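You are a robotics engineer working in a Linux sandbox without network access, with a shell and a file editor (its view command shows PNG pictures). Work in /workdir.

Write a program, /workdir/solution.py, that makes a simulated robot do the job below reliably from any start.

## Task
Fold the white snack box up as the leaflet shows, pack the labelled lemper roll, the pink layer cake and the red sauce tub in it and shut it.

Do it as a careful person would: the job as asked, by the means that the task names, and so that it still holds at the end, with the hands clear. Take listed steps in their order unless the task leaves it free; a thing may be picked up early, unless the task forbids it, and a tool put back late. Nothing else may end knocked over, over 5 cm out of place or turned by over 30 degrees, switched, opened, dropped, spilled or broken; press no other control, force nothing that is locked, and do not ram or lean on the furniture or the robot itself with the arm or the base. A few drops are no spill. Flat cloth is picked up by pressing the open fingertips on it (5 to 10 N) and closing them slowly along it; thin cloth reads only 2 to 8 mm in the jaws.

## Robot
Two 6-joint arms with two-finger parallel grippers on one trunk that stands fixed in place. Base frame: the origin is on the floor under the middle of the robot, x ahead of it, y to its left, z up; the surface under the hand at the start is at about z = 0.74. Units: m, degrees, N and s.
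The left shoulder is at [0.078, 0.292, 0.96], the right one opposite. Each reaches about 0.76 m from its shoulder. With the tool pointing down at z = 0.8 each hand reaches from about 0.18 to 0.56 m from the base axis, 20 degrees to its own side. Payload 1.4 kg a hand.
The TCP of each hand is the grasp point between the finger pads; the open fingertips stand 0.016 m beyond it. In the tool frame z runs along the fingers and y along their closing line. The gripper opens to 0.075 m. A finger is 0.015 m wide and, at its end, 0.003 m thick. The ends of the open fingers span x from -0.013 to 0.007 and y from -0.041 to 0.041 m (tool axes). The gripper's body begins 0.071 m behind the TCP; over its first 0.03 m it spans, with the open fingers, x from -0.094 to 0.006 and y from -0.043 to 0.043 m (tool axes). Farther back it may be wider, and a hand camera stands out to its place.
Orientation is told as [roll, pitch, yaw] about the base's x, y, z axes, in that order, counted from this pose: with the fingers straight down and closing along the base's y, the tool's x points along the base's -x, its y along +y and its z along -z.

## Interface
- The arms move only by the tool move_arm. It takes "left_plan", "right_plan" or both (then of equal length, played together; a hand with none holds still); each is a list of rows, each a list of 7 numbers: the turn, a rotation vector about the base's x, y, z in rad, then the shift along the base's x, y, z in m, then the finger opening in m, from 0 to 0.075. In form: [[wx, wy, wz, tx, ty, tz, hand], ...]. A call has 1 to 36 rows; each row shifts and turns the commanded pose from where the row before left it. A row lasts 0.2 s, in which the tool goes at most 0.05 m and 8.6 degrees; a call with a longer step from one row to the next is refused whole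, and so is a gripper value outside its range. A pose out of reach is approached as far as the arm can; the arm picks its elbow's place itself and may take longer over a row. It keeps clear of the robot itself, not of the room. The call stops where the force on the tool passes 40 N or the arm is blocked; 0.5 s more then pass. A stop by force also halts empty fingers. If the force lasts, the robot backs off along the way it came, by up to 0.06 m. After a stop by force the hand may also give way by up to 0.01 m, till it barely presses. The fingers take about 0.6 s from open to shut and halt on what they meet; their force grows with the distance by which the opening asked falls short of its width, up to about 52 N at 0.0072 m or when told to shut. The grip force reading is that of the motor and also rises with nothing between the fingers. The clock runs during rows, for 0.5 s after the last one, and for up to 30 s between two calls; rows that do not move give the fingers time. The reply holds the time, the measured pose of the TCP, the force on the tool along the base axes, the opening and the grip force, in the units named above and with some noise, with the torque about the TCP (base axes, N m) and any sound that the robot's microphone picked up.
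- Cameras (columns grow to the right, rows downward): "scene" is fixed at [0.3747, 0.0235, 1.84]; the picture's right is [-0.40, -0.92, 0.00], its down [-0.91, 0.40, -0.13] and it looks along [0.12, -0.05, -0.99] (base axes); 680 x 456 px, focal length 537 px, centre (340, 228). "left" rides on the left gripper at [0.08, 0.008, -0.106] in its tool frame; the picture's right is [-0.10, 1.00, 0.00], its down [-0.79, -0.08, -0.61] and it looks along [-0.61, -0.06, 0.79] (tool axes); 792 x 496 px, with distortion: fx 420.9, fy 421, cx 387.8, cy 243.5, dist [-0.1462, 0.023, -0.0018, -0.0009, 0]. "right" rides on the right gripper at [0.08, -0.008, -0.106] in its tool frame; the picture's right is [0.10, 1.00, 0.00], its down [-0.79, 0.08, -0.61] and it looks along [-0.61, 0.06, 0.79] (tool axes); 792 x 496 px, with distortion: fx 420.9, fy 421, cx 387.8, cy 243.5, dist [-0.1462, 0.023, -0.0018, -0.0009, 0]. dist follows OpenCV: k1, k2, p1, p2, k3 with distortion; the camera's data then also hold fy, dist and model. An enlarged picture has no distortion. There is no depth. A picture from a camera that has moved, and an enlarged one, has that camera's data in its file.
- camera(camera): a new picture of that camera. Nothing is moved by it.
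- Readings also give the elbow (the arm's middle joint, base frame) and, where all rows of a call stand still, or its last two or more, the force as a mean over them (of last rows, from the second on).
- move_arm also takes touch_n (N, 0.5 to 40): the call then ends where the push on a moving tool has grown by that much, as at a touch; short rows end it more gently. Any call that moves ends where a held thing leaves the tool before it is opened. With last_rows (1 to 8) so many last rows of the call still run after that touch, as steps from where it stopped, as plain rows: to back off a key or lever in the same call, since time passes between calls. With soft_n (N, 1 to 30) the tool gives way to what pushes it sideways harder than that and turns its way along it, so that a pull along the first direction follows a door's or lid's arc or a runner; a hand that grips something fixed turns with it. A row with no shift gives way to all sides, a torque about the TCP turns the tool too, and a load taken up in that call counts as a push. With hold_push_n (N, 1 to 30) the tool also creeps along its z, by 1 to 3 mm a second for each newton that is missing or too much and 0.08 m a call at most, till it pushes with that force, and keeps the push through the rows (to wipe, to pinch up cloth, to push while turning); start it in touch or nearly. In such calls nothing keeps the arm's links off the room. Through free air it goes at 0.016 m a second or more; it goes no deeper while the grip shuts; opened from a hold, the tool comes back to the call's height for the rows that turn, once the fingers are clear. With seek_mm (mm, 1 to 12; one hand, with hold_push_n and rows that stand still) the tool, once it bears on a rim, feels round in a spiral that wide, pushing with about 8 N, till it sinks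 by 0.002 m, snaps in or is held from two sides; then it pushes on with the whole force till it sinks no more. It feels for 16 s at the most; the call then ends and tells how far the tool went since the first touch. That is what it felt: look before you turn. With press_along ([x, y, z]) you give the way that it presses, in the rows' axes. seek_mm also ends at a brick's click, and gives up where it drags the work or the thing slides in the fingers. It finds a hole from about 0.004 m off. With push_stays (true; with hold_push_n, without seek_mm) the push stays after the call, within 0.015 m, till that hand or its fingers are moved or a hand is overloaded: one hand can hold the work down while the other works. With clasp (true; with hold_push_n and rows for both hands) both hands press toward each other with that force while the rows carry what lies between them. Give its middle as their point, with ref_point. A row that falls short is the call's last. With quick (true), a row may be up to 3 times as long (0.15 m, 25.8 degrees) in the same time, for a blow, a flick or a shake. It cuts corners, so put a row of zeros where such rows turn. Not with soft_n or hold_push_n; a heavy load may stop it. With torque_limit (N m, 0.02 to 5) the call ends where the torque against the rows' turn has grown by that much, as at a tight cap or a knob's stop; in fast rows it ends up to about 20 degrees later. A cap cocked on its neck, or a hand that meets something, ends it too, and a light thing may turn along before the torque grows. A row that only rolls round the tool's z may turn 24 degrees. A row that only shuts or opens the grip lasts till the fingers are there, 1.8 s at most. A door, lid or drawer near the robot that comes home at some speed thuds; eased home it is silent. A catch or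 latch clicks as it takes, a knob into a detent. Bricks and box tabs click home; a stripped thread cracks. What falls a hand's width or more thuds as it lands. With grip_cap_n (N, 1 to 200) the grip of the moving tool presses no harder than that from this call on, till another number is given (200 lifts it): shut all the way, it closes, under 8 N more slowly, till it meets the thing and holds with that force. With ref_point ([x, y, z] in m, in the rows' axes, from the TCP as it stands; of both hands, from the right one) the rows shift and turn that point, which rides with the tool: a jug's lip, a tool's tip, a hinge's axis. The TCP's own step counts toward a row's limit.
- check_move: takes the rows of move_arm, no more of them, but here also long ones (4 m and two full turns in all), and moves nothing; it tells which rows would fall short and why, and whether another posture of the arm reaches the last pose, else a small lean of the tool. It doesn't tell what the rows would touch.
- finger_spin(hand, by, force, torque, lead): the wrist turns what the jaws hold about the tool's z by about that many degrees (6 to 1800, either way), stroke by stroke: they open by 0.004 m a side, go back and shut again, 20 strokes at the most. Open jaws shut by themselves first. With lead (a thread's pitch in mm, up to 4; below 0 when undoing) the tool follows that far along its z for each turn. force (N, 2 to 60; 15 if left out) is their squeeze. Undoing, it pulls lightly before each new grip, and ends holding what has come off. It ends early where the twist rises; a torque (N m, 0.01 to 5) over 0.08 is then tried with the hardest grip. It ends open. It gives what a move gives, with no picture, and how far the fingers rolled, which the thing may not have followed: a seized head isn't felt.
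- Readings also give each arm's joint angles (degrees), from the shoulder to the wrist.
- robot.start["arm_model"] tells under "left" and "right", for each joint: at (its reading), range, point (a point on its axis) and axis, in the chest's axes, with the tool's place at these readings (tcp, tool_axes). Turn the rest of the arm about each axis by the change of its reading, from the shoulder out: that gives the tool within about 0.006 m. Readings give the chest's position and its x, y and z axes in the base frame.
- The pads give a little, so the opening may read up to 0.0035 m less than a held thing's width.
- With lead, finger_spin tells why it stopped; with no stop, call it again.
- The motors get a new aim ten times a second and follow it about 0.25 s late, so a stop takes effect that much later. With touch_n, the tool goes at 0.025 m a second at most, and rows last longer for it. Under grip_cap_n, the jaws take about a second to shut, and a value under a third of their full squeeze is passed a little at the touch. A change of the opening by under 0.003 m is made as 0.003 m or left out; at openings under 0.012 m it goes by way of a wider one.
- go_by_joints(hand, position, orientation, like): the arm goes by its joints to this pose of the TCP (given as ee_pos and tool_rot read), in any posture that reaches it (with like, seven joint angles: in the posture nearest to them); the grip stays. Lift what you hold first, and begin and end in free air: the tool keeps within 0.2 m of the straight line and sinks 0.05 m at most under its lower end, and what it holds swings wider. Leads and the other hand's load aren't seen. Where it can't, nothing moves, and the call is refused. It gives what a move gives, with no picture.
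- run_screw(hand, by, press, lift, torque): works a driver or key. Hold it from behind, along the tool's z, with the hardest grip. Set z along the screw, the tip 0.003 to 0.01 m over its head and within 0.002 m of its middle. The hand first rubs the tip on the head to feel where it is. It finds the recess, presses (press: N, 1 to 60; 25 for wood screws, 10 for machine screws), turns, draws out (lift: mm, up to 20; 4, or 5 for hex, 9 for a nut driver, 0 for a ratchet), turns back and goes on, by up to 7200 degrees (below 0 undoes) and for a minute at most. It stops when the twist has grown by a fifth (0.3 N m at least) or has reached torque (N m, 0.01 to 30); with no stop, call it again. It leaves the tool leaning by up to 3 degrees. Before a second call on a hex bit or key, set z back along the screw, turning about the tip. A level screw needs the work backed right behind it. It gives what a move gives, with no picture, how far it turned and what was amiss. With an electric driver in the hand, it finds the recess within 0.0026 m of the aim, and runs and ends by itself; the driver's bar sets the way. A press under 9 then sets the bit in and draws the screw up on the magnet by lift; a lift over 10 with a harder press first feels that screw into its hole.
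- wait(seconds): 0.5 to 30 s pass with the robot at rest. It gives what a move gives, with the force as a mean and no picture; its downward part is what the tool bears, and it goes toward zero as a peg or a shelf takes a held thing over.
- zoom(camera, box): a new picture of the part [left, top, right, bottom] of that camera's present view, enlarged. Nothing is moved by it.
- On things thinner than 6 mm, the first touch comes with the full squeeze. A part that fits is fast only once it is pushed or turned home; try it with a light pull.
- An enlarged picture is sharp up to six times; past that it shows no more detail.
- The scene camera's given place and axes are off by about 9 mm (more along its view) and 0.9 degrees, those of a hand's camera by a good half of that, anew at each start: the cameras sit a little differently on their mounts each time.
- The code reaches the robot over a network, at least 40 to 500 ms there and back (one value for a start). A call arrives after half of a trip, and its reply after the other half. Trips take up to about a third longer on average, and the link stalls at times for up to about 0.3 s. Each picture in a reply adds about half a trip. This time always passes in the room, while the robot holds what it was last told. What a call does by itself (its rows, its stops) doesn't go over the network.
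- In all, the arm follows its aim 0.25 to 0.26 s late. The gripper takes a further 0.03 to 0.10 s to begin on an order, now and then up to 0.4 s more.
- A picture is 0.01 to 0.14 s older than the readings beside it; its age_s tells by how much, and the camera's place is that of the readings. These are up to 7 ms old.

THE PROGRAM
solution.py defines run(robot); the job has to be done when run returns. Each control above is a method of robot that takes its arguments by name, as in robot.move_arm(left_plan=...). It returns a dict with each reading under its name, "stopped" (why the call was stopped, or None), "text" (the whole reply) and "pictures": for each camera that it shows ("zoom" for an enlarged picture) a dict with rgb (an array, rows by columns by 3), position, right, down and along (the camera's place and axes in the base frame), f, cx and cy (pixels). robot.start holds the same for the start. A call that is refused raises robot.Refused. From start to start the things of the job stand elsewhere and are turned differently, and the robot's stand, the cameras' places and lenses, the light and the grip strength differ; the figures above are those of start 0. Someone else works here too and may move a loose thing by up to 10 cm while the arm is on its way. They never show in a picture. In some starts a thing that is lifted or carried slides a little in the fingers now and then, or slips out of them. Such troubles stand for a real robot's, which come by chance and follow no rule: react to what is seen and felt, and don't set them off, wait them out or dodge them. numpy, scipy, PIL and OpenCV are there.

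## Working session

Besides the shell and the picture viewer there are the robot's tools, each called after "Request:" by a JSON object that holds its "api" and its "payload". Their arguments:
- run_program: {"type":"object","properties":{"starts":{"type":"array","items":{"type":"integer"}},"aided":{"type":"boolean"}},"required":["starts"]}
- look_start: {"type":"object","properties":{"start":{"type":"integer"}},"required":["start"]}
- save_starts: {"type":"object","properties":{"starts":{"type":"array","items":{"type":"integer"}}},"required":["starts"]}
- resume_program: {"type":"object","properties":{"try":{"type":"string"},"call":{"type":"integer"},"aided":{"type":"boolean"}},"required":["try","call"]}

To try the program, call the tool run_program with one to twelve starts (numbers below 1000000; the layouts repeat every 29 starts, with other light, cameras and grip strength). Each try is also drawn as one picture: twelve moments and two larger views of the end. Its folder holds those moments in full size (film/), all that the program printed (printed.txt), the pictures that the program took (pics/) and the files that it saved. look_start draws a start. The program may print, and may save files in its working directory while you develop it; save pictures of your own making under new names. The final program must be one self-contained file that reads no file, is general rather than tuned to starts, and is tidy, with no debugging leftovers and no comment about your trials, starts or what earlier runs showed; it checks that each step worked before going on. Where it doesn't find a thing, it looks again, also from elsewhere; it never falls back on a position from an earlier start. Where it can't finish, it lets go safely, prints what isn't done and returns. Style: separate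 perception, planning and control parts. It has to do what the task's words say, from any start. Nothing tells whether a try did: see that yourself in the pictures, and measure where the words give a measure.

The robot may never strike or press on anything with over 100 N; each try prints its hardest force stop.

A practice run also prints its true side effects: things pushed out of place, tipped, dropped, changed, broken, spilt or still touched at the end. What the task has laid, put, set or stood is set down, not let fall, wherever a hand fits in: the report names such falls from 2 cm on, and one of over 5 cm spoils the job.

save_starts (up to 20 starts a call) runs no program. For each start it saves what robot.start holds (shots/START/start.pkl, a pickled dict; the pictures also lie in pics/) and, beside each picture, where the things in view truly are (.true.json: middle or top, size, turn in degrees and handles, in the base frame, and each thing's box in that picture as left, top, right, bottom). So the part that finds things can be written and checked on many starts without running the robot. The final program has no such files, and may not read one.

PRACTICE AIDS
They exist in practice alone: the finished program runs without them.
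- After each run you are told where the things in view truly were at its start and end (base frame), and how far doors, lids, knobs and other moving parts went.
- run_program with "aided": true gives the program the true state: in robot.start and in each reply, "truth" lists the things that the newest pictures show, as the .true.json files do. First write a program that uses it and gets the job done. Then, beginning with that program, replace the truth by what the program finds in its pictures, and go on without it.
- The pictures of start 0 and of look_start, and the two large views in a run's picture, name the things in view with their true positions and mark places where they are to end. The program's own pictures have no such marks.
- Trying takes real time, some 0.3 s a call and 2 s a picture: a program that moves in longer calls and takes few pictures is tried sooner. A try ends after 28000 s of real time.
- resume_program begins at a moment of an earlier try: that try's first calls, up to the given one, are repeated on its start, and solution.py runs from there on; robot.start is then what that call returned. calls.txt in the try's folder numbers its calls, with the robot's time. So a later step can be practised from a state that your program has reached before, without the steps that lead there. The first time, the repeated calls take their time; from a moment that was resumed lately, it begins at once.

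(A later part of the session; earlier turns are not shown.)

```bash
cd /workdir; cat src/g_job.py
```

```text
# ----------------------------------------------------------------------------
# The job
# ----------------------------------------------------------------------------
class Job:
    def __init__(self, robot):
        self.estimate = Estimate()
        self.arms = Arms(robot, self.estimate)
        self.eyes = Eyes(robot, self.arms)
        self.tabletop, self.bench = self.eyes.tabletop, None
        self.loose, self.packed, self.missed, self.holding = {}, {}, [], set()

    @property
    def carton(self):
        return self.estimate.carton()

    def note(self, text):
        pass

    def persist(self, step, *args, tries=5):
        """Does a step; after a setback clears the hands and does it again."""
        for left in reversed(range(tries)):
            try:
                return step(*args)
            except Setback as setback:
                self.note('setback: %s' % setback)
                self.clear_hands(keep_hold=left == tries - 1)
                if not left:
                    raise
                print('Trying again, for %s.' % setback)

    # Moving the hands

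    def obstacles(self, but=None):
        snacks = [snack.points() for name, snack in self.loose.items() if name != but]
        return np.vstack([carton_points(self.carton, ('base',)), self.tabletop.obstacles()] + snacks)

    def travel(self, hand, goal):
        arms, other = self.arms, OTHER[hand]
        obstacles = np.vstack([self.obstacles(), piece_points(robot_pieces(other, arms.joints(other), arms.opening(other)))])
        arms.swing({hand: plan_travel(hand, arms.aim[hand], goal, obstacles)})
        arms.realign(hand)

    def retire(self, *hands, to=rest_aim):
        for hand in hands:
            if np.linalg.norm(self.arms.aim[hand].point - to(hand).point) > 0.005:
                self.travel(hand, to(hand))

    def let_up(self, *hands, back=0.03):
        aims = {hand: self.arms.aim[hand] for hand in hands}
        self.arms.follow({hand: [aim.relaxed(), aim.withdrawn(back)] for hand, aim in aims.items()}, pace=0.02)

    def press(self, hand, aims):
        """Pushes as hard as the aims ask, or as the robot's force limit allows."""
        try:
            self.arms.follow({hand: aims})
        except Stopped:
            self.arms.follow({hand: [aims[-1].relaxed()], OTHER[hand]: [self.arms.aim[OTHER[hand]]]})

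    def take(self, hand, grip, opening, back, rise=0.0):
        """Comes in along the fingers and shuts them on card."""
        self.travel(hand, grip.but(opening=opening).withdrawn(back).shifted(rise * Z))
        if not self.holding:
            self.confirm_box()
        self.arms.follow({hand: [grip.relaxed().but(opening=opening)]}, pace=0.02)
        self.shut_on_card(hand, [grip.relaxed(), grip], 35)

    def shut_on_card(self, hand, aims, force=25):
        self.arms.follow({hand: aims}, grip_cap_n=force)
        self.check_card(hand)

    def check_card(self, hand):
        if self.arms.opening(hand) < 0.0012:
            raise Setback('the %s hand does not have the card' % hand)

    def let_go(self, hand, opening=0.02, back=0.06, rise=0.015):
        aim = self.arms.aim[hand].relaxed()
        opened = aim.but(opening=opening)
        self.holding.discard(hand)
        self.arms.follow({hand: [aim] + [opened] * 3 + [opened.withdrawn(back).shifted(rise * Z)]}, pace=0.02)

    def clear_hands(self, keep_hold):
        """The hands stop pushing, open, draw back from where they truly are and go to rest."""
        kept = {hand for hand in self.holding if keep_hold and self.arms.opening(hand) > 0.0012}
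        if self.holding and not kept and max(self.carton.bends['inner', side] for side in HAND_AT) < 45:
            self.estimate.expect_bend('front', 61, 5)
        for hand in sorted(set(HANDS) - kept, key=lambda hand: (hand in self.holding, hand)):
            now = self.arms.actual(hand).relaxed()
            if np.linalg.norm(now.point - rest_aim(hand).point) > 0.03:
                now = now.but(opening=min(self.arms.opening(hand) + 0.014, OPEN))
                way = [now] * 4 + [aim for aim in (now.withdrawn(0.04), now.withdrawn(0.09)) if reach_margin(hand, [aim]) > 2]
                try:
                    self.arms.follow({hand: way}, pace=0.02)
                    self.retire(hand)
                except Setback:
                    self.arms.escape(hand, now.opening)
                    self.retire(hand)
        self.holding = kept

    # Finding things

    def views_from_elsewhere(self, *scene_views):
        """Ever more views of the table, for as long as they are asked for; hands that hold the box stay."""
        free = [hand for hand in HANDS if hand not in self.holding]
        for place in (rest_aim, lookout_aim):
            self.retire(*free, to=place)
            yield from (look() for look in scene_views)
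            yield from (self.eyes.view(hand) for hand in free)

    def find_box(self, twists=range(-36, 37, 6), least=0.55):
        for view in self.views_from_elsewhere(lambda: self.eyes.view('scene')):
            if self.eyes.search_box(view, twists, least):
                self.eyes.refine(self.eyes.box_view(), least=least)
                return view
        raise Setback('the box is not to be seen')

    def look_at_box(self, shift=0.006, twist=2, least=0.4):
        self.estimate.doubt_place(shift, twist)
        if self.carton.bends['back'] > 45:
            self.estimate.doubt_bends(['lid', 'flap', ('wing', 1), ('wing', -1)], 1)
        if not self.eyes.refine(self.eyes.box_view(), least=least):
            self.find_box(least=least)
        self.note('looked')

    def confirm_box(self):
        """Makes sure that the box, which no hand holds, has stayed in its place."""
        planned = self.carton
        self.estimate.doubt_place(0.003, 1)
        if not (self.eyes.refine(self.eyes.box_view(), least=0.42) and self.carton.near(planned, 0.007, 3)):
            raise Setback('the box is not where it was')

    def check_bend(self, view, crease, least, most):
        """Measures a crease; one that the view doesn't show is taken to be as expected."""
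        angle = self.eyes.measure_bend(view, crease, 0, most)
        self.note('measured %s %s' % (crease, angle))
        if angle is not None and angle < least:
            raise Setback('a panel has sprung back to %.0f degrees' % angle)

    def find_snacks(self, snacks):
        """Looks round each snack's last place, then all over the table."""
        def area(x, y, half):
            return lambda: self.eyes.close_up(vec(x, y, TABLE) + cuboid((-half, half), (-half, half), (0,)))

        areas = [area(*self.loose[snack.name].foot[:2], 0.13) for snack in snacks if snack.name in self.loose]
        best = {snack.name: (None, 0.3) for snack in snacks}
        for view in self.views_from_elsewhere(*areas, *(area(0.46, y, 0.25) for y in (0.22, -0.38, -0.05))):
            for snack in snacks:
                best[snack.name] = max(best[snack.name], self.eyes.spot(view, snack.at(TABLE * Z, 0)), key=lambda pair: pair[1])
            if min(score for _, score in best.values()) > 0.5:
                break
        for name, (snack, _) in best.items():
            if snack is None:
                raise Setback('the %s is not to be seen' % name)
            self.loose[name] = snack
        self.note('snacks %s' % [float(round(score, 2)) for _, score in best.values()])

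    def calibrate(self, count):
        """Each hand's camera looks at the flat blank, which shows where the hand truly is."""
        views = []
        for hand in HANDS:
            for aim in plan_survey(hand, self.carton)[:count]:
                self.travel(hand, aim)
                view = self.eyes.view(hand)
                if self.estimate.mount_spread(hand) > 0.002:
                    self.estimate.learn_mount(view)
                views += [view] if self.eyes.refine(view, WIDE_SEARCH) else []
            self.retire(hand)
        return views

    def survey(self):
        first = [self.eyes.wrap(self.eyes.robot.start['pictures'][hand], hand) for hand in HANDS]
        for view in first:
            self.estimate.learn_mount(view)
        self.arms.swing({hand: [rest_aim(hand)] for hand in HANDS})
        views = [self.eyes.scene, self.find_box(range(0, 360, 6))] + self.calibrate(3)
        self.eyes.map_table(views + [self.eyes.view(hand) for hand in HANDS])
        side = 1 if cosd(self.carton.yaw) < 0 else -1
        self.bench = Bench(side, self.tabletop.overrun(Bench(side, 0).flat))
        self.find_snacks(SNACKS)

    # Moving the snacks

    def pick(self, snack, grip):
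        """Comes down on a snack in steps, looking again before each, and gives it as it was gripped."""
        hand, arms = grip.hand, self.arms
        self.travel(hand, grip.approach(snack)[0])
        for step, tolerance in ((1, 0.03), (2, 0.012)):
            seen, score = self.eyes.spot(self.eyes.view(hand), snack, in_place=True)
            twist = 0 if seen is None or snack.round else wrap(seen.yaw - snack.yaw, 180)
            self.note('seen %.2f' % score)
            if score < 0.4 or np.linalg.norm(seen.foot - snack.foot) > tolerance or abs(twist) > 25:
                raise Setback('the %s is not where it was' % snack.name)
            snack = self.loose[snack.name] = snack.at(seen.foot, snack.yaw + twist)
            arms.follow({hand: [grip.approach(snack)[step]]})
        arms.follow({hand: [grip.aim(snack, -OPEN)] * 12}, grip_cap_n=snack.squeeze)
        self.note('gripped')
        self.check_grip(snack, grip)
        return snack

    def has(self, snack, grip):
        return abs(self.arms.opening(grip.hand) - grip.width(snack)) < 0.012

    def check_grip(self, snack, grip):
        if not self.has(snack, grip):
            raise Setback('the %s is not in the fingers' % snack.name)

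    def carry(self, grip, stations):
        """Under a lower cap the fingers keep their grip, but don't squeeze anew as soft food gives."""
        aims = [aim for _, aim in grip.carry(stations)]
        self.arms.follow({grip.hand: aims}, pace=0.015, holding=True, grip_cap_n=stations[0].squeeze / 2)
        self.check_grip(stations[0], grip)

    def set_down(self, grip):
        hand = grip.hand
        self.arms.follow({hand: [self.arms.aim[hand].but(force=-1.5 * Z)]}, holding=True)
        self.note('set down')
        self.let_go(hand, self.arms.opening(hand) + 0.009, HOVER, 0)

    def put_back(self, grip, stations):
        """After a setback a snack that is still in the fingers goes back the way it came."""
        self.arms.wait(2)
        if self.has(stations[0], grip):
            way, now = grip.carry(stations), self.arms.actual(grip.hand).relaxed()
            reached = int(np.argmin([np.linalg.norm(aim.point - now.point) for _, aim in way]))
            self.arms.aim[grip.hand] = now.but(opening=way[0][1].opening)
            self.carry(grip, [snack for snack, _ in way[reached::-1]] + stations[:1])
            self.set_down(grip)

    def move(self, grip, stations, halts=()):
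        """Picks a snack and takes it through its stations; at those numbered in `halts` the box's place is confirmed."""
        self.missed.append(stations[0].foot)
        stations = [self.pick(stations[0], grip)] + stations[1:]
        self.missed.pop()
        try:
            for first, last in zip((0,) + halts, halts + (len(stations),)):
                self.carry(grip, stations[first:last + 1])
                if last in halts:
                    self.confirm_box()
        except Setback:
            self.note('trouble')
            self.put_back(grip, stations)
            raise
        self.set_down(grip)
        self.loose[stations[0].name] = stations[-1]

    def misses(self, snack):
        """How many picks have failed at the place where a snack stands; each rules out the grip that was tried."""
        return sum(np.linalg.norm(foot - snack.foot) < 0.02 for foot in self.missed)

    def park(self, name):
        """Moves a snack that is in the way, or that could not be packed as it stands."""
        self.find_box()
        self.find_snacks([self.loose[name]])
        snack, obstacles = self.loose[name], self.obstacles(but=name)
        swept = swept_points(self.carton, self.bench, self.tabletop)
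        if crowding(snack.foot, swept, []) > 0.008 or not any(packing_grips(snack, obstacles)):
            self.move_aside(snack, swept)

    def move_aside(self, snack, swept):
        others = [other for other in self.loose.values() if other is not snack]
        plan = plan_parking(snack, others, swept, self.tabletop, self.obstacles(but=snack.name), self.misses(snack))
        if plan is None:
            raise Setback('the %s cannot be moved aside' % snack.name)
        self.move(*plan)
        parked = self.loose[snack.name]
        self.find_snacks([parked])
        if np.linalg.norm(self.loose[snack.name].foot - parked.foot) > 0.04:
            raise Setback('the %s is not where it was put' % snack.name)

    def make_room(self):
        for snack in SNACKS:
            self.persist(self.park, snack.name)

    def lies_in_box(self, name):
        self.find_snacks([self.loose[name]])
        return (abs(self.carton.local(self.loose[name].foot))[:2] < (85, 55)).all()

    def way_into_box(self, name):
        """The plan for packing a snack; one that allows none as it stands is first put where it does."""
        for _ in range(3):
            snack = self.loose[name]
            plan = plan_packing(snack, self.carton, self.obstacles(but=name), self.misses(snack))
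            if plan:
                return plan
            self.move_aside(snack, carton_points(self.carton))
        raise Setback('there is no way to get the %s into the box' % name)

    def pack(self, name):
        self.look_at_box()
        if not self.carton.near(WORK_PLACE, 0.03, 9):
            self.fetch_box()
        if not self.lies_in_box(name):
            self.move(*self.way_into_box(name), halts=(3, 4))
            self.retire(*HANDS)
            self.look_at_box()
            if not self.lies_in_box(name):
                raise Setback('the %s is not in the box' % name)
        self.packed[name] = self.loose.pop(name)

    # Bringing the blank to the bench

    def bring_blank(self):
        for _ in range(8):
            self.find_box()
            self.note('blank')
            carton, goal = self.carton, self.bench.flat
            if carton.near(goal, 0.014, 4):
                return
            way = plan_slide_way(carton, carton.towards(goal, 1 / FOLLOWS), self.tabletop)
            strokes = plan_slide(way, self.tabletop)
            if strokes is None:
                way = plan_slide_way(carton, Carton(way[-1].centre, carton.yaw), self.tabletop)
                strokes = plan_drag(way, self.tabletop)
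            for hand, aims in strokes.items():
                self.travel(hand, aims[0].withdrawn(0.03))
            self.confirm_box()
            self.arms.follow({hand: [aims[0].relaxed()] + aims for hand, aims in strokes.items()}, pace=0.015)
            self.note('slid')
            self.let_up(*strokes)
            end = carton.towards(way[max(map(len, strokes.values())) - 1], FOLLOWS)
            self.estimate.expect_place(end.centre, end.yaw, 0.02, 6)
        raise Setback('the blank does not follow the fingers')

    def lay_out(self):
        """Leaves the flat blank at its place on the bench, with room round it."""
        self.make_room()
        if not self.carton.near(self.bench.flat, 0.014, 4):
            self.bring_blank()
            self.make_room()
        self.calibrate(5)
        self.look_at_box()

    # Folding

    def tip_base(self, hand, hold):
        """With the back wall held flat, the base is raised and let down again; gives the tilt that it keeps."""
        side, arms = self.bench.side, self.arms
        push = self.carton.axes[:, 1]
        self.travel(hand, plan_raising(self.carton, side, 9)[0].relaxed().shifted(0.02 * Z - 0.007 * push))
        self.estimate.doubt_place(0.003, 1)
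        self.eyes.refine(self.eyes.view(hand))
        aims = plan_raising(self.carton, side, 9)
        arms.follow({hand: [aims[0].shifted(-0.006 * push).but(force=-2.5 * Z), aims[0].but(force=5 * push - 2.3 * Z)]}, pace=0.007)
        self.note('edge')
        arms.follow({hand: aims, OTHER[hand]: plan_counter(hold, aims)})
        arms.wait(2)
        self.note('raised')
        off = [aims[-1].relaxed(), aims[-1].relaxed().shifted(-0.09 * push)]
        arms.follow({hand: off, OTHER[hand]: [hold]}, pace=0.02)
        self.estimate.flat = 'back'
        arms.follow({hand: [front_grip(self.carton.bent({'back': 22}), side, -92, 0.05, 23).withdrawn(0.06)]}, pace=0.03)
        tilt = self.eyes.measure_bend(self.eyes.view(hand), 'back', 0, 45)
        self.note('tilt %s' % tilt)
        if tilt is None or tilt < 10:
            raise Setback('the base did not come up')
        return tilt

    def raise_walls(self):
        """Folds the back wall and the front wall, and turns the box with its front toward the robot."""
        bench, side, arms = self.bench, self.bench.side, self.arms
        self.look_at_box()
        if not self.carton.near(bench.flat, 0.025, 7):
            self.lay_out()
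        hand, holder, hold = HAND_AT[-side], HAND_AT[side], back_wall_hold(self.carton, side)
        self.travel(holder, hold.withdrawn(0.03))
        self.confirm_box()
        arms.follow({holder: [hold.relaxed(), hold]})
        tilt = self.tip_base(hand, hold)
        around = front_grip(self.carton, side, -92, 0.05, max(45 - tilt, 0))
        grip = front_grip(self.carton.bent({'back': 45}), side)
        arms.follow({hand: [around.withdrawn(0.04), around, grip.but(opening=0.012)]})
        self.shut_on_card(hand, [grip])
        self.estimate.expect_bend('back', 45, 3)
        self.let_up(holder)
        self.retire(holder)
        self.note('pinched')
        arms.follow({hand: plan_overfolding(self.carton, bench)}, pace=0.02)
        arms.wait(15)
        self.note('overfolded')
        self.check_card(hand)
        arms.follow({hand: plan_front_wall(bench)}, pace=0.02)
        arms.wait(10)
        self.note('front bent')
        eased = bench.turned.bent({'front': 76})
        arms.follow({hand: plan_turning(bench) + [front_grip(eased, side)]}, pace=0.02)
        self.note('turned')
        self.check_card(hand)
        self.let_go(hand, 0.03, 0.11, 0)
        self.estimate.flat = 'base'
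        self.estimate.expect_place(eased.centre, eased.yaw, 0.012, 4)
        self.estimate.expect_bend('front', 68, 5)
        self.estimate.expect_bend('back', 67, 5)
        self.estimate.doubt_bends(['lid'], 2)
        self.retire(hand)
        self.look_at_box()

    def take_box(self, side):
        """A hand takes the box, which no hand holds, and brings it to its place."""
        self.look_at_box()
        self.take(HAND_AT[side], box_hold(self.carton, side).relaxed(), 0.03, 0.055, 0.015)
        self.arms.follow({HAND_AT[side]: plan_squaring(self.carton, side)}, pace=0.015)
        self.estimate.expect_place(WORK_PLACE.centre, WORK_PLACE.yaw, 0.006, 2)
        self.estimate.expect_bend('front', 89, 2)
        self.holding.add(HAND_AT[side])

    def fetch_box(self):
        """Brings the walled box back to its place from wherever it has got to."""
        side = -1 if self.carton.centre[1] > 0 else 1
        self.take_box(side)
        self.let_go(HAND_AT[side])
        self.retire(HAND_AT[side])
        self.look_at_box()

    def hold_box(self, side):
        """The hand of one side comes to hold the box, and the other hand is free."""
        hand = HAND_AT[side]
        if not self.holding:
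            self.look_at_box()
            if self.carton.bends['inner', side] > 45 and not self.carton.near(WORK_PLACE, 0.03, 9):
                self.fetch_box()
            self.take_box(side)
        elif hand not in self.holding:
            self.take(hand, box_hold(self.carton, side), 0.026, 0.055, 0.015)
            self.holding.add(hand)
        if OTHER[hand] in self.holding:
            self.let_go(OTHER[hand])
        self.look_at_box()

    def release_box(self):
        for hand in sorted(self.holding):
            self.let_go(hand)
        self.retire(*HANDS)

    def work(self, hand, aims, **options):
        """One hand goes through its aims while the other holds the box against it."""
        holder = OTHER[hand]
        hold = self.arms.aim[holder]
        self.arms.follow({hand: aims + aims[-1:], holder: plan_bracing(hold, aims) + [hold]}, **options)
        self.check_card(holder)

    def fold_ear(self, ear, side):
        self.hold_box(-side)
        hand, carton = HAND_AT[side], self.carton
        if ear == 'front ear':
            aims = plan_front_ear(carton, side)
            self.travel(hand, aims[0].withdrawn(0.06))
        else:
            aims = plan_back_ear(carton, side)
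            self.travel(hand, aims[0].shifted(0.05 * side * carton.axes[:, 0] + 0.01 * Z))
            self.estimate.expect_bend('back', 57, 5)
        self.work(hand, aims)
        self.estimate.expect_bend((ear, side), 93, 5)
        self.note(ear)
        self.check_bend(self.eyes.view(hand) if ear == 'front ear' else self.eyes.box_view(), (ear, side), 60, 125)

    def right_back_wall(self, side):
        self.hold_box(-side)
        hand, aims = HAND_AT[side], plan_righting(self.carton, side)
        self.travel(hand, aims[0])
        self.arms.follow({hand: aims[1:]}, pace=0.015)
        self.estimate.expect_bend('back', 80, 3)
        self.eyes.measure_bend(self.eyes.box_view(), 'back', 60, 95)

    def roll_side_wall(self, side):
        """The holder tips the box about a line on its own side, so that a finger gets under the free edge."""
        self.hold_box(-side)
        hand, holder, arms, carton = HAND_AT[side], HAND_AT[-side], self.arms, self.carton
        pivot = 98 if carton.bends['inner', -side] > 45 else 150
        aims, hold, out = plan_side_wall(carton, side), arms.aim[holder], side * carton.axes[:, 0]
        under = aims[0].relaxed()
        self.travel(hand, under.shifted(0.035 * out + 0.01 * Z))
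        arms.follow({holder: [hold.relaxed(), hold.relaxed().turned(carton.at(-pivot * side, 0), carton.axes[:, 1], -8 * side)]})
        self.note('tilted')
        arms.follow({hand: [under.shifted(0.03 * out), under]})
        arms.follow({hand: aims[:1], holder: [hold.relaxed(), hold]})
        self.work(hand, aims[1:])
        self.note('laid over')
        if self.eyes.shows_card(np.array([carton.at(side * x, y) for x in (150, 220) for y in (-45, 45)])):
            raise Setback('the finger missed the edge of a side wall')
        arms.follow({hand: plan_tuck(carton, side)})
        self.note('tucked')
        heard = arms.clicks
        for force in (25, 35, 50):
            arms.follow({hand: [arms.aim[hand].relaxed().but(opening=0.0)] * 3}, grip_cap_n=force)
            if arms.opening(hand) < 0.0115:
                break
        self.note('shut %d' % force)
        if arms.opening(hand) < 0.005:
            raise Setback('a side wall is not between the fingers')
        arms.follow({hand: [side_hold(carton, side, 0.0, 0)]}, grip_cap_n=25)
        for _ in range(5):
            clicked = arms.clicks >= heard + 2
            self.press(hand, [side_hold(carton, side, 0.0, 16)] * 3)
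            self.press(hand, [side_hold(carton, side, 0.013, press) for press in (16, 26, 26)])
            self.note('press')
            if clicked:
                break
        if arms.clicks == heard:
            raise Setback('the tabs of a side wall did not click home')
        arms.follow({hand: [side_hold(carton, side, 0.013, 8), side_hold(carton, side, 0.0, 8)]}, grip_cap_n=20)
        for crease in ('outer', 'rim', 'inner', 'front ear', 'back ear'):
            self.estimate.expect_bend((crease, side), 90, 1)
        for wall in ('front', 'back'):
            self.estimate.expect_bend(wall, 88, 2)
        self.holding.add(hand)
        self.note('clicks %d' % (arms.clicks - heard))

    def fold_flap(self, side):
        self.hold_box(-side)
        hand, aims = HAND_AT[side], plan_flap(self.carton, side)
        self.take(hand, aims[0].relaxed(), 0.06, 0.04)
        self.work(hand, aims[:4])
        self.note('flap turned')
        self.work(hand, aims[4:] + aims[-1:] * 5, pace=0.008)
        self.note('flap pushed')
        self.work(hand, [aims[-2].relaxed(), aims[-2].relaxed().shifted(0.02 * Z).withdrawn(0.06)])
        self.estimate.expect_bend('flap', 60, 5)
        self.check_bend(self.eyes.box_view(), 'flap', 40, 100)

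    def fold_wing(self, side):
        self.hold_box(-side)
        hand, aims = HAND_AT[side], plan_wing(self.carton, side)
        self.travel(hand, aims[0].withdrawn(0.04))
        self.work(hand, aims[:7])
        self.note('wing pushed')
        self.work(hand, aims[7:-4], grip_cap_n=20)
        self.note('wing squeezed')
        self.work(hand, aims[-4:])
        self.estimate.expect_bend(('wing', side), 90, 4)
        self.check_bend(self.eyes.view(hand), ('wing', side), 65, 120)

    def set_fork(self, side):
        """The fingers get astride the flap's crease, with the flap folded far enough to pass the front wall."""
        hand = HAND_AT[side]
        for lead in (0.7, 1.4, 0.0):
            self.travel(hand, plan_fork_entry(self.carton, side, 0)[0].withdrawn(0.02))
            self.estimate.doubt_bends(['lid', 'flap'], 3)
            self.eyes.refine(self.eyes.view(hand), least=0.4)
            self.note('looked')
            aims = plan_fork_entry(self.carton, side, lead)
            self.work(hand, aims)
            self.note('astride')
            now = self.arms.actual(hand)
            if abs(now.point[2] - aims[-1].point[2] + 0.004) < 0.016:
                return
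            self.work(hand, [now.relaxed().but(opening=0.068), aims[0]])
        raise Setback('the flap did not go between the fingers')

    def shut_lid(self, side):
        self.hold_box(-side)
        self.set_fork(side)
        hand, arms, carton, angle = HAND_AT[side], self.arms, self.carton, 54
        self.let_go(OTHER[hand])
        self.retire(OTHER[hand])
        arms.follow({hand: [lid_fork(carton, side, t) for t in (6, 14, 26, 40, angle)]})
        self.note('lid %d' % angle)
        for _ in range(6):
            now = arms.actual(hand)
            spare = (now.point[2] - abs(now.axes[2, 1]) * FORK / 2 - TABLE) / MM - 77
            if spare < 3:
                break
            angle += np.clip(spare / 2, 2, 8)
            arms.follow({hand: [lid_fork(carton, side, angle)]})
            self.note('lid %d' % angle)
        aims = plan_shutting(carton, side, 70)
        arms.follow({hand: aims})
        self.note('shutting')
        arms.wait(7)
        arms.follow({hand: [aims[-1].relaxed(), aims[-1].relaxed().shifted(0.08 * Z)]})
        self.retire(hand)
        for crease in ('lid', 'flap'):
            self.estimate.expect_bend(crease, 90, 2)
        self.look_at_box(0.012, 3)
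        self.travel(hand, side_lookout(self.carton, side))
        angle = self.eyes.measure_by_outline(self.eyes.view(hand), 'lid', 30, 92)
        self.note('measured lid %s' % angle)
        self.retire(hand)
        if angle < 82:
            self.estimate.expect_bend('lid', angle, 4)
            raise Setback('the lid has sprung open again')


def job_steps(job):
    """The steps in the leaflet's order. The ears are folded first on the side whose wall is rolled in last."""
    def first():
        return -job.bench.side

    return ([('find the box and the snacks', job.survey), ('lay the blank out', job.lay_out),
             ('raise the front and back walls', job.raise_walls)]
            + [('fold a %s in' % ear, lambda ear=ear, sign=sign: job.fold_ear(ear, sign * first()))
               for sign in (1, -1) for ear in ('back ear', 'front ear')]
            + [('set the back wall upright', lambda: job.right_back_wall(-first())),
               ('roll the first side wall in', lambda: job.roll_side_wall(-first())),
               ('roll the second side wall in', lambda: job.roll_side_wall(first())), ('let the box go', job.release_box)]
            + [('pack the %s' % snack.name, lambda snack=snack: job.pack(snack.name)) for snack in SNACKS]
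            + [('bend the tuck flap', lambda: job.fold_flap(1)), ('bend the right wing', lambda: job.fold_wing(1)),
               ('bend the left wing', lambda: job.fold_wing(-1)), ('shut the lid', lambda: job.shut_lid(-1))])


def run(robot):
    job = Job(robot)
    steps = job_steps(job)
    for index, (_, step) in enumerate(steps):
        try:
            job.persist(step)
        except Setback as setback:
            print('Stopped, for %s. Not done: %s.' % (setback, '; '.join(name for name, _ in steps[index:])))
            return
    print('The box is folded, packed and shut.')
```

```bash
cd /workdir; cat src/a_math.py src/b_model.py
```

```text
import re
from itertools import islice, product

import numpy as np
import cv2
from scipy.spatial import ConvexHull, cKDTree
from scipy.spatial.transform import Rotation

# ----------------------------------------------------------------------------
# Geometry
# ----------------------------------------------------------------------------
MM = 0.001
X, Y, Z = np.eye(3)
HANDS = ('left', 'right')
SIDE = {'left': 1.0, 'right': -1.0}
OTHER = {'left': 'right', 'right': 'left'}
TOOL_DOWN = np.diag([-1.0, 1.0, -1.0])


def vec(*v):
    return np.array(v, float)


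def unit(v):
    v = np.asarray(v, float)
    return v / np.linalg.norm(v)


def level(v):
    return v * vec(1, 1, 0)


def bearing(v):
    return np.degrees(np.arctan2(v[1], v[0]))


def sind(a):
    return np.sin(np.radians(a))


def cosd(a):
    return np.cos(np.radians(a))


def wrap(a, period=360.0):
    return (a + period / 2) % period - period / 2


def exp_rot(w):
    return cv2.Rodrigues(np.asarray(w, float))[0]


def log_rot(R):
    return Rotation.from_matrix(R).as_rotvec()


def turn(axis, degrees):
    return exp_rot(np.asarray(axis, float) * np.radians(degrees))


def rot_x(t):
    c, s = np.cos(t), np.sin(t)
    return np.array([[1.0, 0, 0], [0, c, -s], [0, s, c]])


def rot_y(t):
    c, s = np.cos(t), np.sin(t)
    return np.array([[c, 0, s], [0, 1.0, 0], [-s, 0, c]])


def rot_z(t):
    c, s = np.cos(t), np.sin(t)
    return np.array([[c, -s, 0], [s, c, 0], [0, 0, 1.0]])


def from_rpy(rpy):
    return Rotation.from_euler('xyz', rpy, degrees=True).as_matrix() @ TOOL_DOWN


def to_rpy(R):
    return Rotation.from_matrix(R @ TOOL_DOWN).as_euler('xyz', degrees=True)


def tool_frame(z, x=None, y=None):
    """Tool axes with the fingers along z and the x or y axis as near as may be to the one given."""
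    z = unit(z)
    if x is not None:
        x = unit(x - z * np.dot(x, z))
        return np.column_stack([x, np.cross(z, x), z])
    y = unit(y - z * np.dot(y, z))
    return np.column_stack([np.cross(y, z), y, z])


# ----------------------------------------------------------------------------
# The arms: yaw, shoulder, elbow, wrist pitch, wrist yaw, roll
# ----------------------------------------------------------------------------
UPPER_ARM, FOREARM, FOREARM_BEND, WRIST = 0.264, 0.25224, np.radians(13.76), 0.074
WRIST_TO_TCP = vec(0.0443, 0.0, 0.166)
JOINT_RANGE = np.radians([[-148, 173], [-88, 118], [22, 175], [-88, 88], [2, 178], [-118, 118]])
JOINT_STIFFNESS = vec(80, 80, 80, 10, 10, 10)
JOINT_GIVE = vec(0.0005, 0.0005, 0.0023, 0.009, 0.012, 0.005)
SHOULDER = {hand: vec(0.06, 0.3 * SIDE[hand], 0.96) for hand in HANDS}


def arm_links(hand, q):
    """TCP, tool axes, and a point on and the direction of each joint's axis."""
    s = SIDE[hand]
    p0 = SHOULDER[hand]
    R1 = rot_z(-s * q[0])
    p1 = p0 + 0.02 * R1[:, 0]
    p2 = p1 + UPPER_ARM * (R1 @ rot_y(q[1]))[:, 2]
    p3 = p2 + FOREARM * (R1 @ rot_y(q[1] + q[2] - FOREARM_BEND))[:, 2]
    R4 = R1 @ rot_y(q[1] + q[2] + q[3])
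    p4 = p3 + WRIST * R4[:, 2]
    R5 = R4 @ rot_x(-s * (q[4] - np.pi / 2))
    R = R5 @ rot_z(-s * q[5])
    axes = np.array([-s * Z, R1[:, 1], R1[:, 1], R1[:, 1], -s * R4[:, 0], -s * R5[:, 2]])
    return p4 + R @ WRIST_TO_TCP, R, np.array([p0, p1, p2, p3, p4, p4]), axes


def forward(hand, q):
    return arm_links(hand, q)[:2]


def jacobian(hand, q):
    p, _, points, axes = arm_links(hand, q)
    return np.vstack([np.cross(axes, p - points).T, axes.T])


def inverse(hand, p, R):
    s = SIDE[hand]
    w = p - R @ WRIST_TO_TCP - SHOULDER[hand]
    yaw = np.arctan2(w[1], w[0])
    M = rot_z(-yaw) @ R
    swing = -np.arcsin(np.clip(M[1, 2], -1, 1))
    pitch = np.arctan2(M[0, 2], M[2, 2])
    if pitch < -1.0:
        pitch += 2 * np.pi
    N = rot_x(-swing) @ rot_y(-pitch) @ M
    out = np.hypot(w[0], w[1]) - 0.02 - WRIST * np.sin(pitch)
    up = w[2] - WRIST * np.cos(pitch)
    c = (out ** 2 + up ** 2 - UPPER_ARM ** 2 - FOREARM ** 2) / (2 * UPPER_ARM * FOREARM)
    if abs(c) > 1:
        return None
    bend = np.arccos(c)
    shoulder = np.arctan2(out, up) - np.arctan2(FOREARM * np.sin(bend), UPPER_ARM + FOREARM * c)
    elbow = bend + FOREARM_BEND
    return vec(-s * yaw, shoulder, elbow, pitch - shoulder - elbow, np.pi / 2 - s * swing,
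               -s * np.arctan2(N[1, 0], N[0, 0]))


def joint_margin(q):
    """Degrees left to the nearest joint limit; below zero out of reach."""
    if q is None:
        return -99.0
    return np.degrees(min((q - JOINT_RANGE[:, 0]).min(), (JOINT_RANGE[:, 1] - q).min()))


# ----------------------------------------------------------------------------
# The carton. Its frame: x to the right wall, y to the lid, z up from the table; lengths in mm.
# ----------------------------------------------------------------------------
TABLE = 0.74
HALF_CARD = 1.5


class Panel:
    """One face of the blank: its crease (a point and the direction away from it) and its cut edges."""

    def __init__(self, parent, crease, away, *cuts):
        self.parent = parent
        self.crease = vec(*crease, HALF_CARD)
        self.away = vec(*away, 0)
        self.axis = np.cross(self.away, Z)
        self.cuts = [np.array(c, float) for c in cuts]
        corners = np.vstack(self.cuts).astype(np.float32)
        self.hull = cv2.convexHull(corners, clockwise=False)[:, 0].astype(float)

    def mirrored(self, sx, sy, parent):
        flip = vec(sx, sy)
        cuts = [(c * flip)[::int(sx * sy)] for c in self.cuts]
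        return Panel(parent, self.crease[:2] * flip, self.away[:2] * flip, *cuts)


def arc(cx, cy, r, a0, a1, n):
    return [(cx + r * cosd(a), cy + r * sind(a)) for a in np.linspace(a0, a1, n)]


def carton_panels():
    """All panels, parents first. Cut edges run with the card on their left."""
    slots = [[(x - 2.6, y - 13.1), (x - 2.6, y + 13.1), (x + 2.6, y + 13.1), (x + 2.6, y - 13.1), (x - 2.6, y - 13.1)]
             for x in (-91.3, 91.3) for y in (-32.2, 32.2)]
    corners = [[(98.2 * sx, 61.5 * sy)] for sx in (-1, 1) for sy in (-1, 1)]
    P = {'base': Panel(None, (0, 0), (0, 1), *slots, *corners)}
    P['front'] = Panel('base', (0, -61.5), (0, -1), [(-95, -126), (-11, -126)], arc(0, -126, 11, 180, 0, 7),
                       [(11, -126), (95, -126)], [(95, -61.5)], [(-95, -61.5)])
    P['back'] = Panel('base', (0, 61.5), (0, 1), [(95, 126.5), (87, 126.5)], [(-87, 126.5), (-95, 126.5)],
                      [(95, 61.5)], [(-95, 61.5)])
    P['lid'] = Panel('back', (0, 126.5), (0, 1), [(87, 126.5)], [(-87, 126.5)], [(87, 239.4), (87, 246), (82, 246)],
                     [(-82, 246), (-87, 246), (-87, 239.4)])
    P['flap'] = Panel('lid', (0, 246), (0, 1), [(82, 246)] + arc(60, 282.5, 22, 0, 90, 5)
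                      + arc(-60, 282.5, 22, 90, 180, 5) + [(-82, 246)])
    ear = Panel(None, (95, 0), (1, 0), [(95, 64.8), (147.8, 64.8), (151.7, 68.8), (151.7, 108.3), (127, 122), (95, 124)])
    outer = Panel(None, (98.2, 0), (1, 0), [(98.2, -62.9), (163.3, -62.9), (163.3, -58.6)],
                  [(163.3, 58.6), (163.3, 62.9), (98.2, 62.9)])
    rim = Panel(None, (163.3, 0), (1, 0), [(163.3, -58.6), (170, -58.6)], [(170, 58.6), (163.3, 58.6)])
    tab = [(232, 20.3), (235, 22.3), (235, 42.3), (232, 44.5)]
    inner = Panel(None, (170, 0), (1, 0), [(170, -58.6), (232, -55.7)] + [(x, -y) for x, y in tab[::-1]] + tab
                  + [(232, 55.7), (170, 58.6)])
    wing = Panel(None, (87, 0), (1, 0), [(87, 129.2), (95.3, 130.6), (104.7, 134.6), (114.3, 141.6), (124, 151.7),
                                         (133, 163.2), (142.3, 179.6), (142.3, 219.4), (87, 239.4)])
    for s in (1, -1):
        P['front ear', s] = ear.mirrored(s, -1, 'front')
        P['back ear', s] = ear.mirrored(s, 1, 'back')
        P['outer', s] = outer.mirrored(s, 1, 'base')
        P['rim', s] = rim.mirrored(s, 1, ('outer', s))
        P['inner', s] = inner.mirrored(s, 1, ('rim', s))
        P['wing', s] = wing.mirrored(s, 1, 'lid')
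    return P


PANELS = carton_panels()
NAMES = list(PANELS)
CREASES = NAMES[1:]


def creases_above(name):
    return [] if name == 'base' else creases_above(PANELS[name].parent) + [name]


MOVED_BY = np.array([[c in creases_above(n) for c in CREASES] for n in NAMES], float)


class Carton:
    """Where the carton lies, how far each crease is bent (degrees) and which panel is flat on the table."""

    def __init__(self, centre, yaw, bends=None, flat='base'):
        self.centre = vec(centre[0], centre[1], TABLE)
        self.yaw, self.flat = yaw, flat
        self.bends = dict.fromkeys(CREASES, 0.0) if bends is None else dict(bends)

    def bent(self, bends):
        return Carton(self.centre, self.yaw, {**self.bends, **bends}, self.flat)

    def lying_on(self, flat):
        return Carton(self.centre, self.yaw, self.bends, flat)

    def towards(self, other, share):
        bends = {c: v + share * (other.bends[c] - v) for c, v in self.bends.items()}
        return Carton(self.centre + share * (other.centre - self.centre), self.yaw + share * wrap(other.yaw - self.yaw),
                      bends, self.flat)

    def near(self, other, shift, twist):
        return np.linalg.norm(self.centre - other.centre) < shift and abs(wrap(self.yaw - other.yaw)) < twist

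    @property
    def axes(self):
        return rot_z(np.radians(self.yaw))

    def at(self, x, y, z=0.0):
        return self.centre + self.axes @ vec(x, y, z) * MM

    def local(self, p):
        return (p - self.centre) @ self.axes / MM

    def frames(self):
        """For each panel (R, t): its point p of the flat blank (mm) is at R p MM + t."""
        F = {'base': (self.axes, self.centre)}
        for name in CREASES:
            panel = PANELS[name]
            R, t = F[panel.parent]
            fold = turn(panel.axis, self.bends[name])
            F[name] = (R @ fold, t + R @ (panel.crease - fold @ panel.crease) * MM)
        tip, origin = self.axes @ F[self.flat][0].T, F[self.flat][1]
        return {name: (tip @ R, self.centre + tip @ (t - origin)) for name, (R, t) in F.items()}

    def on(self, name, x, y, z=HALF_CARD):
        R, t = self.frames()[name]
        return R @ vec(x, y, z) * MM + t

    def normal(self, name):
        """The direction in which a panel's inner face looks."""
        return self.frames()[name][0][:, 2]

    def pieces(self):
        """The corners of each panel."""
        return [prism(PANELS[name].hull, 0, 2 * HALF_CARD) * MM @ R.T + t for name, (R, t) in self.frames().items()]


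def panel_samples(panel, spacing=9.0):
    rim = [a + (b - a) * t for a, b in zip(panel.hull, np.roll(panel.hull, -1, 0))
           for t in np.arange(0, 1, min(1, spacing / 2 / np.linalg.norm(b - a)))]
    low, high = panel.hull.min(0), panel.hull.max(0)
    grid = [(x, y) for x in np.arange(low[0], high[0], 2 * spacing) for y in np.arange(low[1], high[1], 2 * spacing)
            if cv2.pointPolygonTest(panel.hull.astype(np.float32), (x, y), False) > 0]
    flat = np.array(rim + grid)
    return np.column_stack([flat, np.full(len(flat), HALF_CARD)]) * MM


PANEL_SAMPLES = {name: panel_samples(panel) for name, panel in PANELS.items()}


def carton_points(carton, without=()):
    return np.vstack([PANEL_SAMPLES[n] @ R.T + t for n, (R, t) in carton.frames().items() if n not in without])


# ----------------------------------------------------------------------------
# The snacks. A snack's frame has x across it, y along it and z up from its foot; lengths in mm.
# ----------------------------------------------------------------------------
def prism(outline, *levels):
    return np.array([(x, y, z) for z in levels for x, y in outline], float)


def oblong(width, length):
    return [(sx * width / 2, sy * length / 2) for sx in (-1, 1) for sy in (-1, 1)]


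def disc(diameter):
    return arc(0, 0, diameter / 2, 0, 337.5, 16)


class Snack:
    """Shape and colours of a thing to pack, the grip that it bears (N), and where it stands."""

    def __init__(self, name, body, face, colour, face_colour, squeeze, foot=0 * Z, yaw=0.0):
        self.name, self.body, self.face, self.colour, self.face_colour = name, body, face, colour, face_colour
        self.squeeze, self.foot, self.yaw = squeeze, foot, yaw

    @property
    def size(self):
        return np.ptp(self.body, axis=0) * MM

    @property
    def round(self):
        return abs(self.size[0] - self.size[1]) < MM

    def at(self, foot, yaw):
        return Snack(**{**vars(self), 'foot': np.array(foot, float), 'yaw': yaw})

    def placed(self, points):
        return points * MM @ rot_z(np.radians(self.yaw)).T + self.foot

    def points(self):
        return piece_points([self.placed(self.body)])


SNACKS = [Snack('lemper roll', np.vstack([prism(oblong(38, 60), 7, 27), prism(oblong(26, 58), 0, 34)]),
                prism(oblong(29, 56), 34), 'green', 'pale', 2.5),
          Snack('layer cake', prism(oblong(32, 60), 0, 22), prism(oblong(32, 60), 22), 'pink', 'pink', 2.0),
          Snack('sauce tub', np.vstack([prism(disc(47), 22, 26), prism(disc(40), 0)]), prism(disc(36), 26), 'red', 'pale', 4.5)]


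# ----------------------------------------------------------------------------
# The robot's shape, as convex pieces given by their corners
# ----------------------------------------------------------------------------
def cuboid(xs, ys, zs):
    return np.array([(x, y, z) for x in xs for y in ys for z in zs], float)


def piece_points(pieces):
    """Corners of convex pieces and points on the lines between them."""
    return np.vstack([(c[:, None] * t + c[::3] * (1 - t)).reshape(-1, 3) for c in pieces for t in (0.2, 0.5, 0.8)] + pieces)


def rod(a, b, radius):
    axis = unit(b - a)
    u = unit(np.cross(axis, X if abs(axis[0]) < 0.7 else Y))
    ring = np.array([cosd(t) * u + sind(t) * np.cross(axis, u) for t in range(0, 360, 45)]) * radius
    return np.vstack([a + ring, b + ring])


FINGER = [np.array([(5, 0, 16), (-8, 0, 15), (6, 3, 15), (-8, 3, 15), (11, 0, -58), (11, 22, -58), (-59, 0, -58), (-59, 16, -58)], float),
          np.array([(11, 0, -58), (11, 22, -58), (-59, 0, -58), (-59, 16, -58), (12, 0, -72), (12, 23, -72), (-90, 0, -72), (-90, 16, -72)], float)]
PALM = [cuboid((-94, 6), (-50, 50), (-95, -71)), rod(vec(-44, 0, -90), vec(-44, 0, -140), 34)]
CAMERA_MOUNT = [rod(vec(-20, 0, -125), vec(85, 0, -118), 7), cuboid((72, 106), (-24, 24), (-136, -102))]


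def gripper_pieces(opening):
    """The gripper's pieces in the tool frame (m): fingers, palm, camera."""
    fingers = [(piece + vec(0, opening / MM / 2, 0)) * vec(1, s, 1) for piece in FINGER for s in (1, -1)]
    return [piece * MM for piece in fingers + PALM + CAMERA_MOUNT]


def slider_piece(opening, hand):
    """The plate that carries one finger and reaches across the hand camera's view."""
    ends = (vec(-38, 24) + opening / MM / 2) * SIDE[hand]
    return cuboid((-20, 12), ends, (-80, -66)) * MM


def arm_pieces(hand, q):
    """Wrist motor, wrist, forearm and upper arm in the base frame."""
    _, _, joints, axes = arm_links(hand, q)
    motor = rod(joints[4] - 0.035 * SIDE[hand] * axes[4], joints[4] + 0.098 * SIDE[hand] * axes[4], 0.036)
    return [motor] + [rod(joints[i], joints[i + 1], 0.048) for i in (3, 2, 1)]


def robot_pieces(hand, q, opening):
    p, R = forward(hand, q)
    return [piece @ R.T + p for piece in gripper_pieces(opening)] + arm_pieces(hand, q)
```

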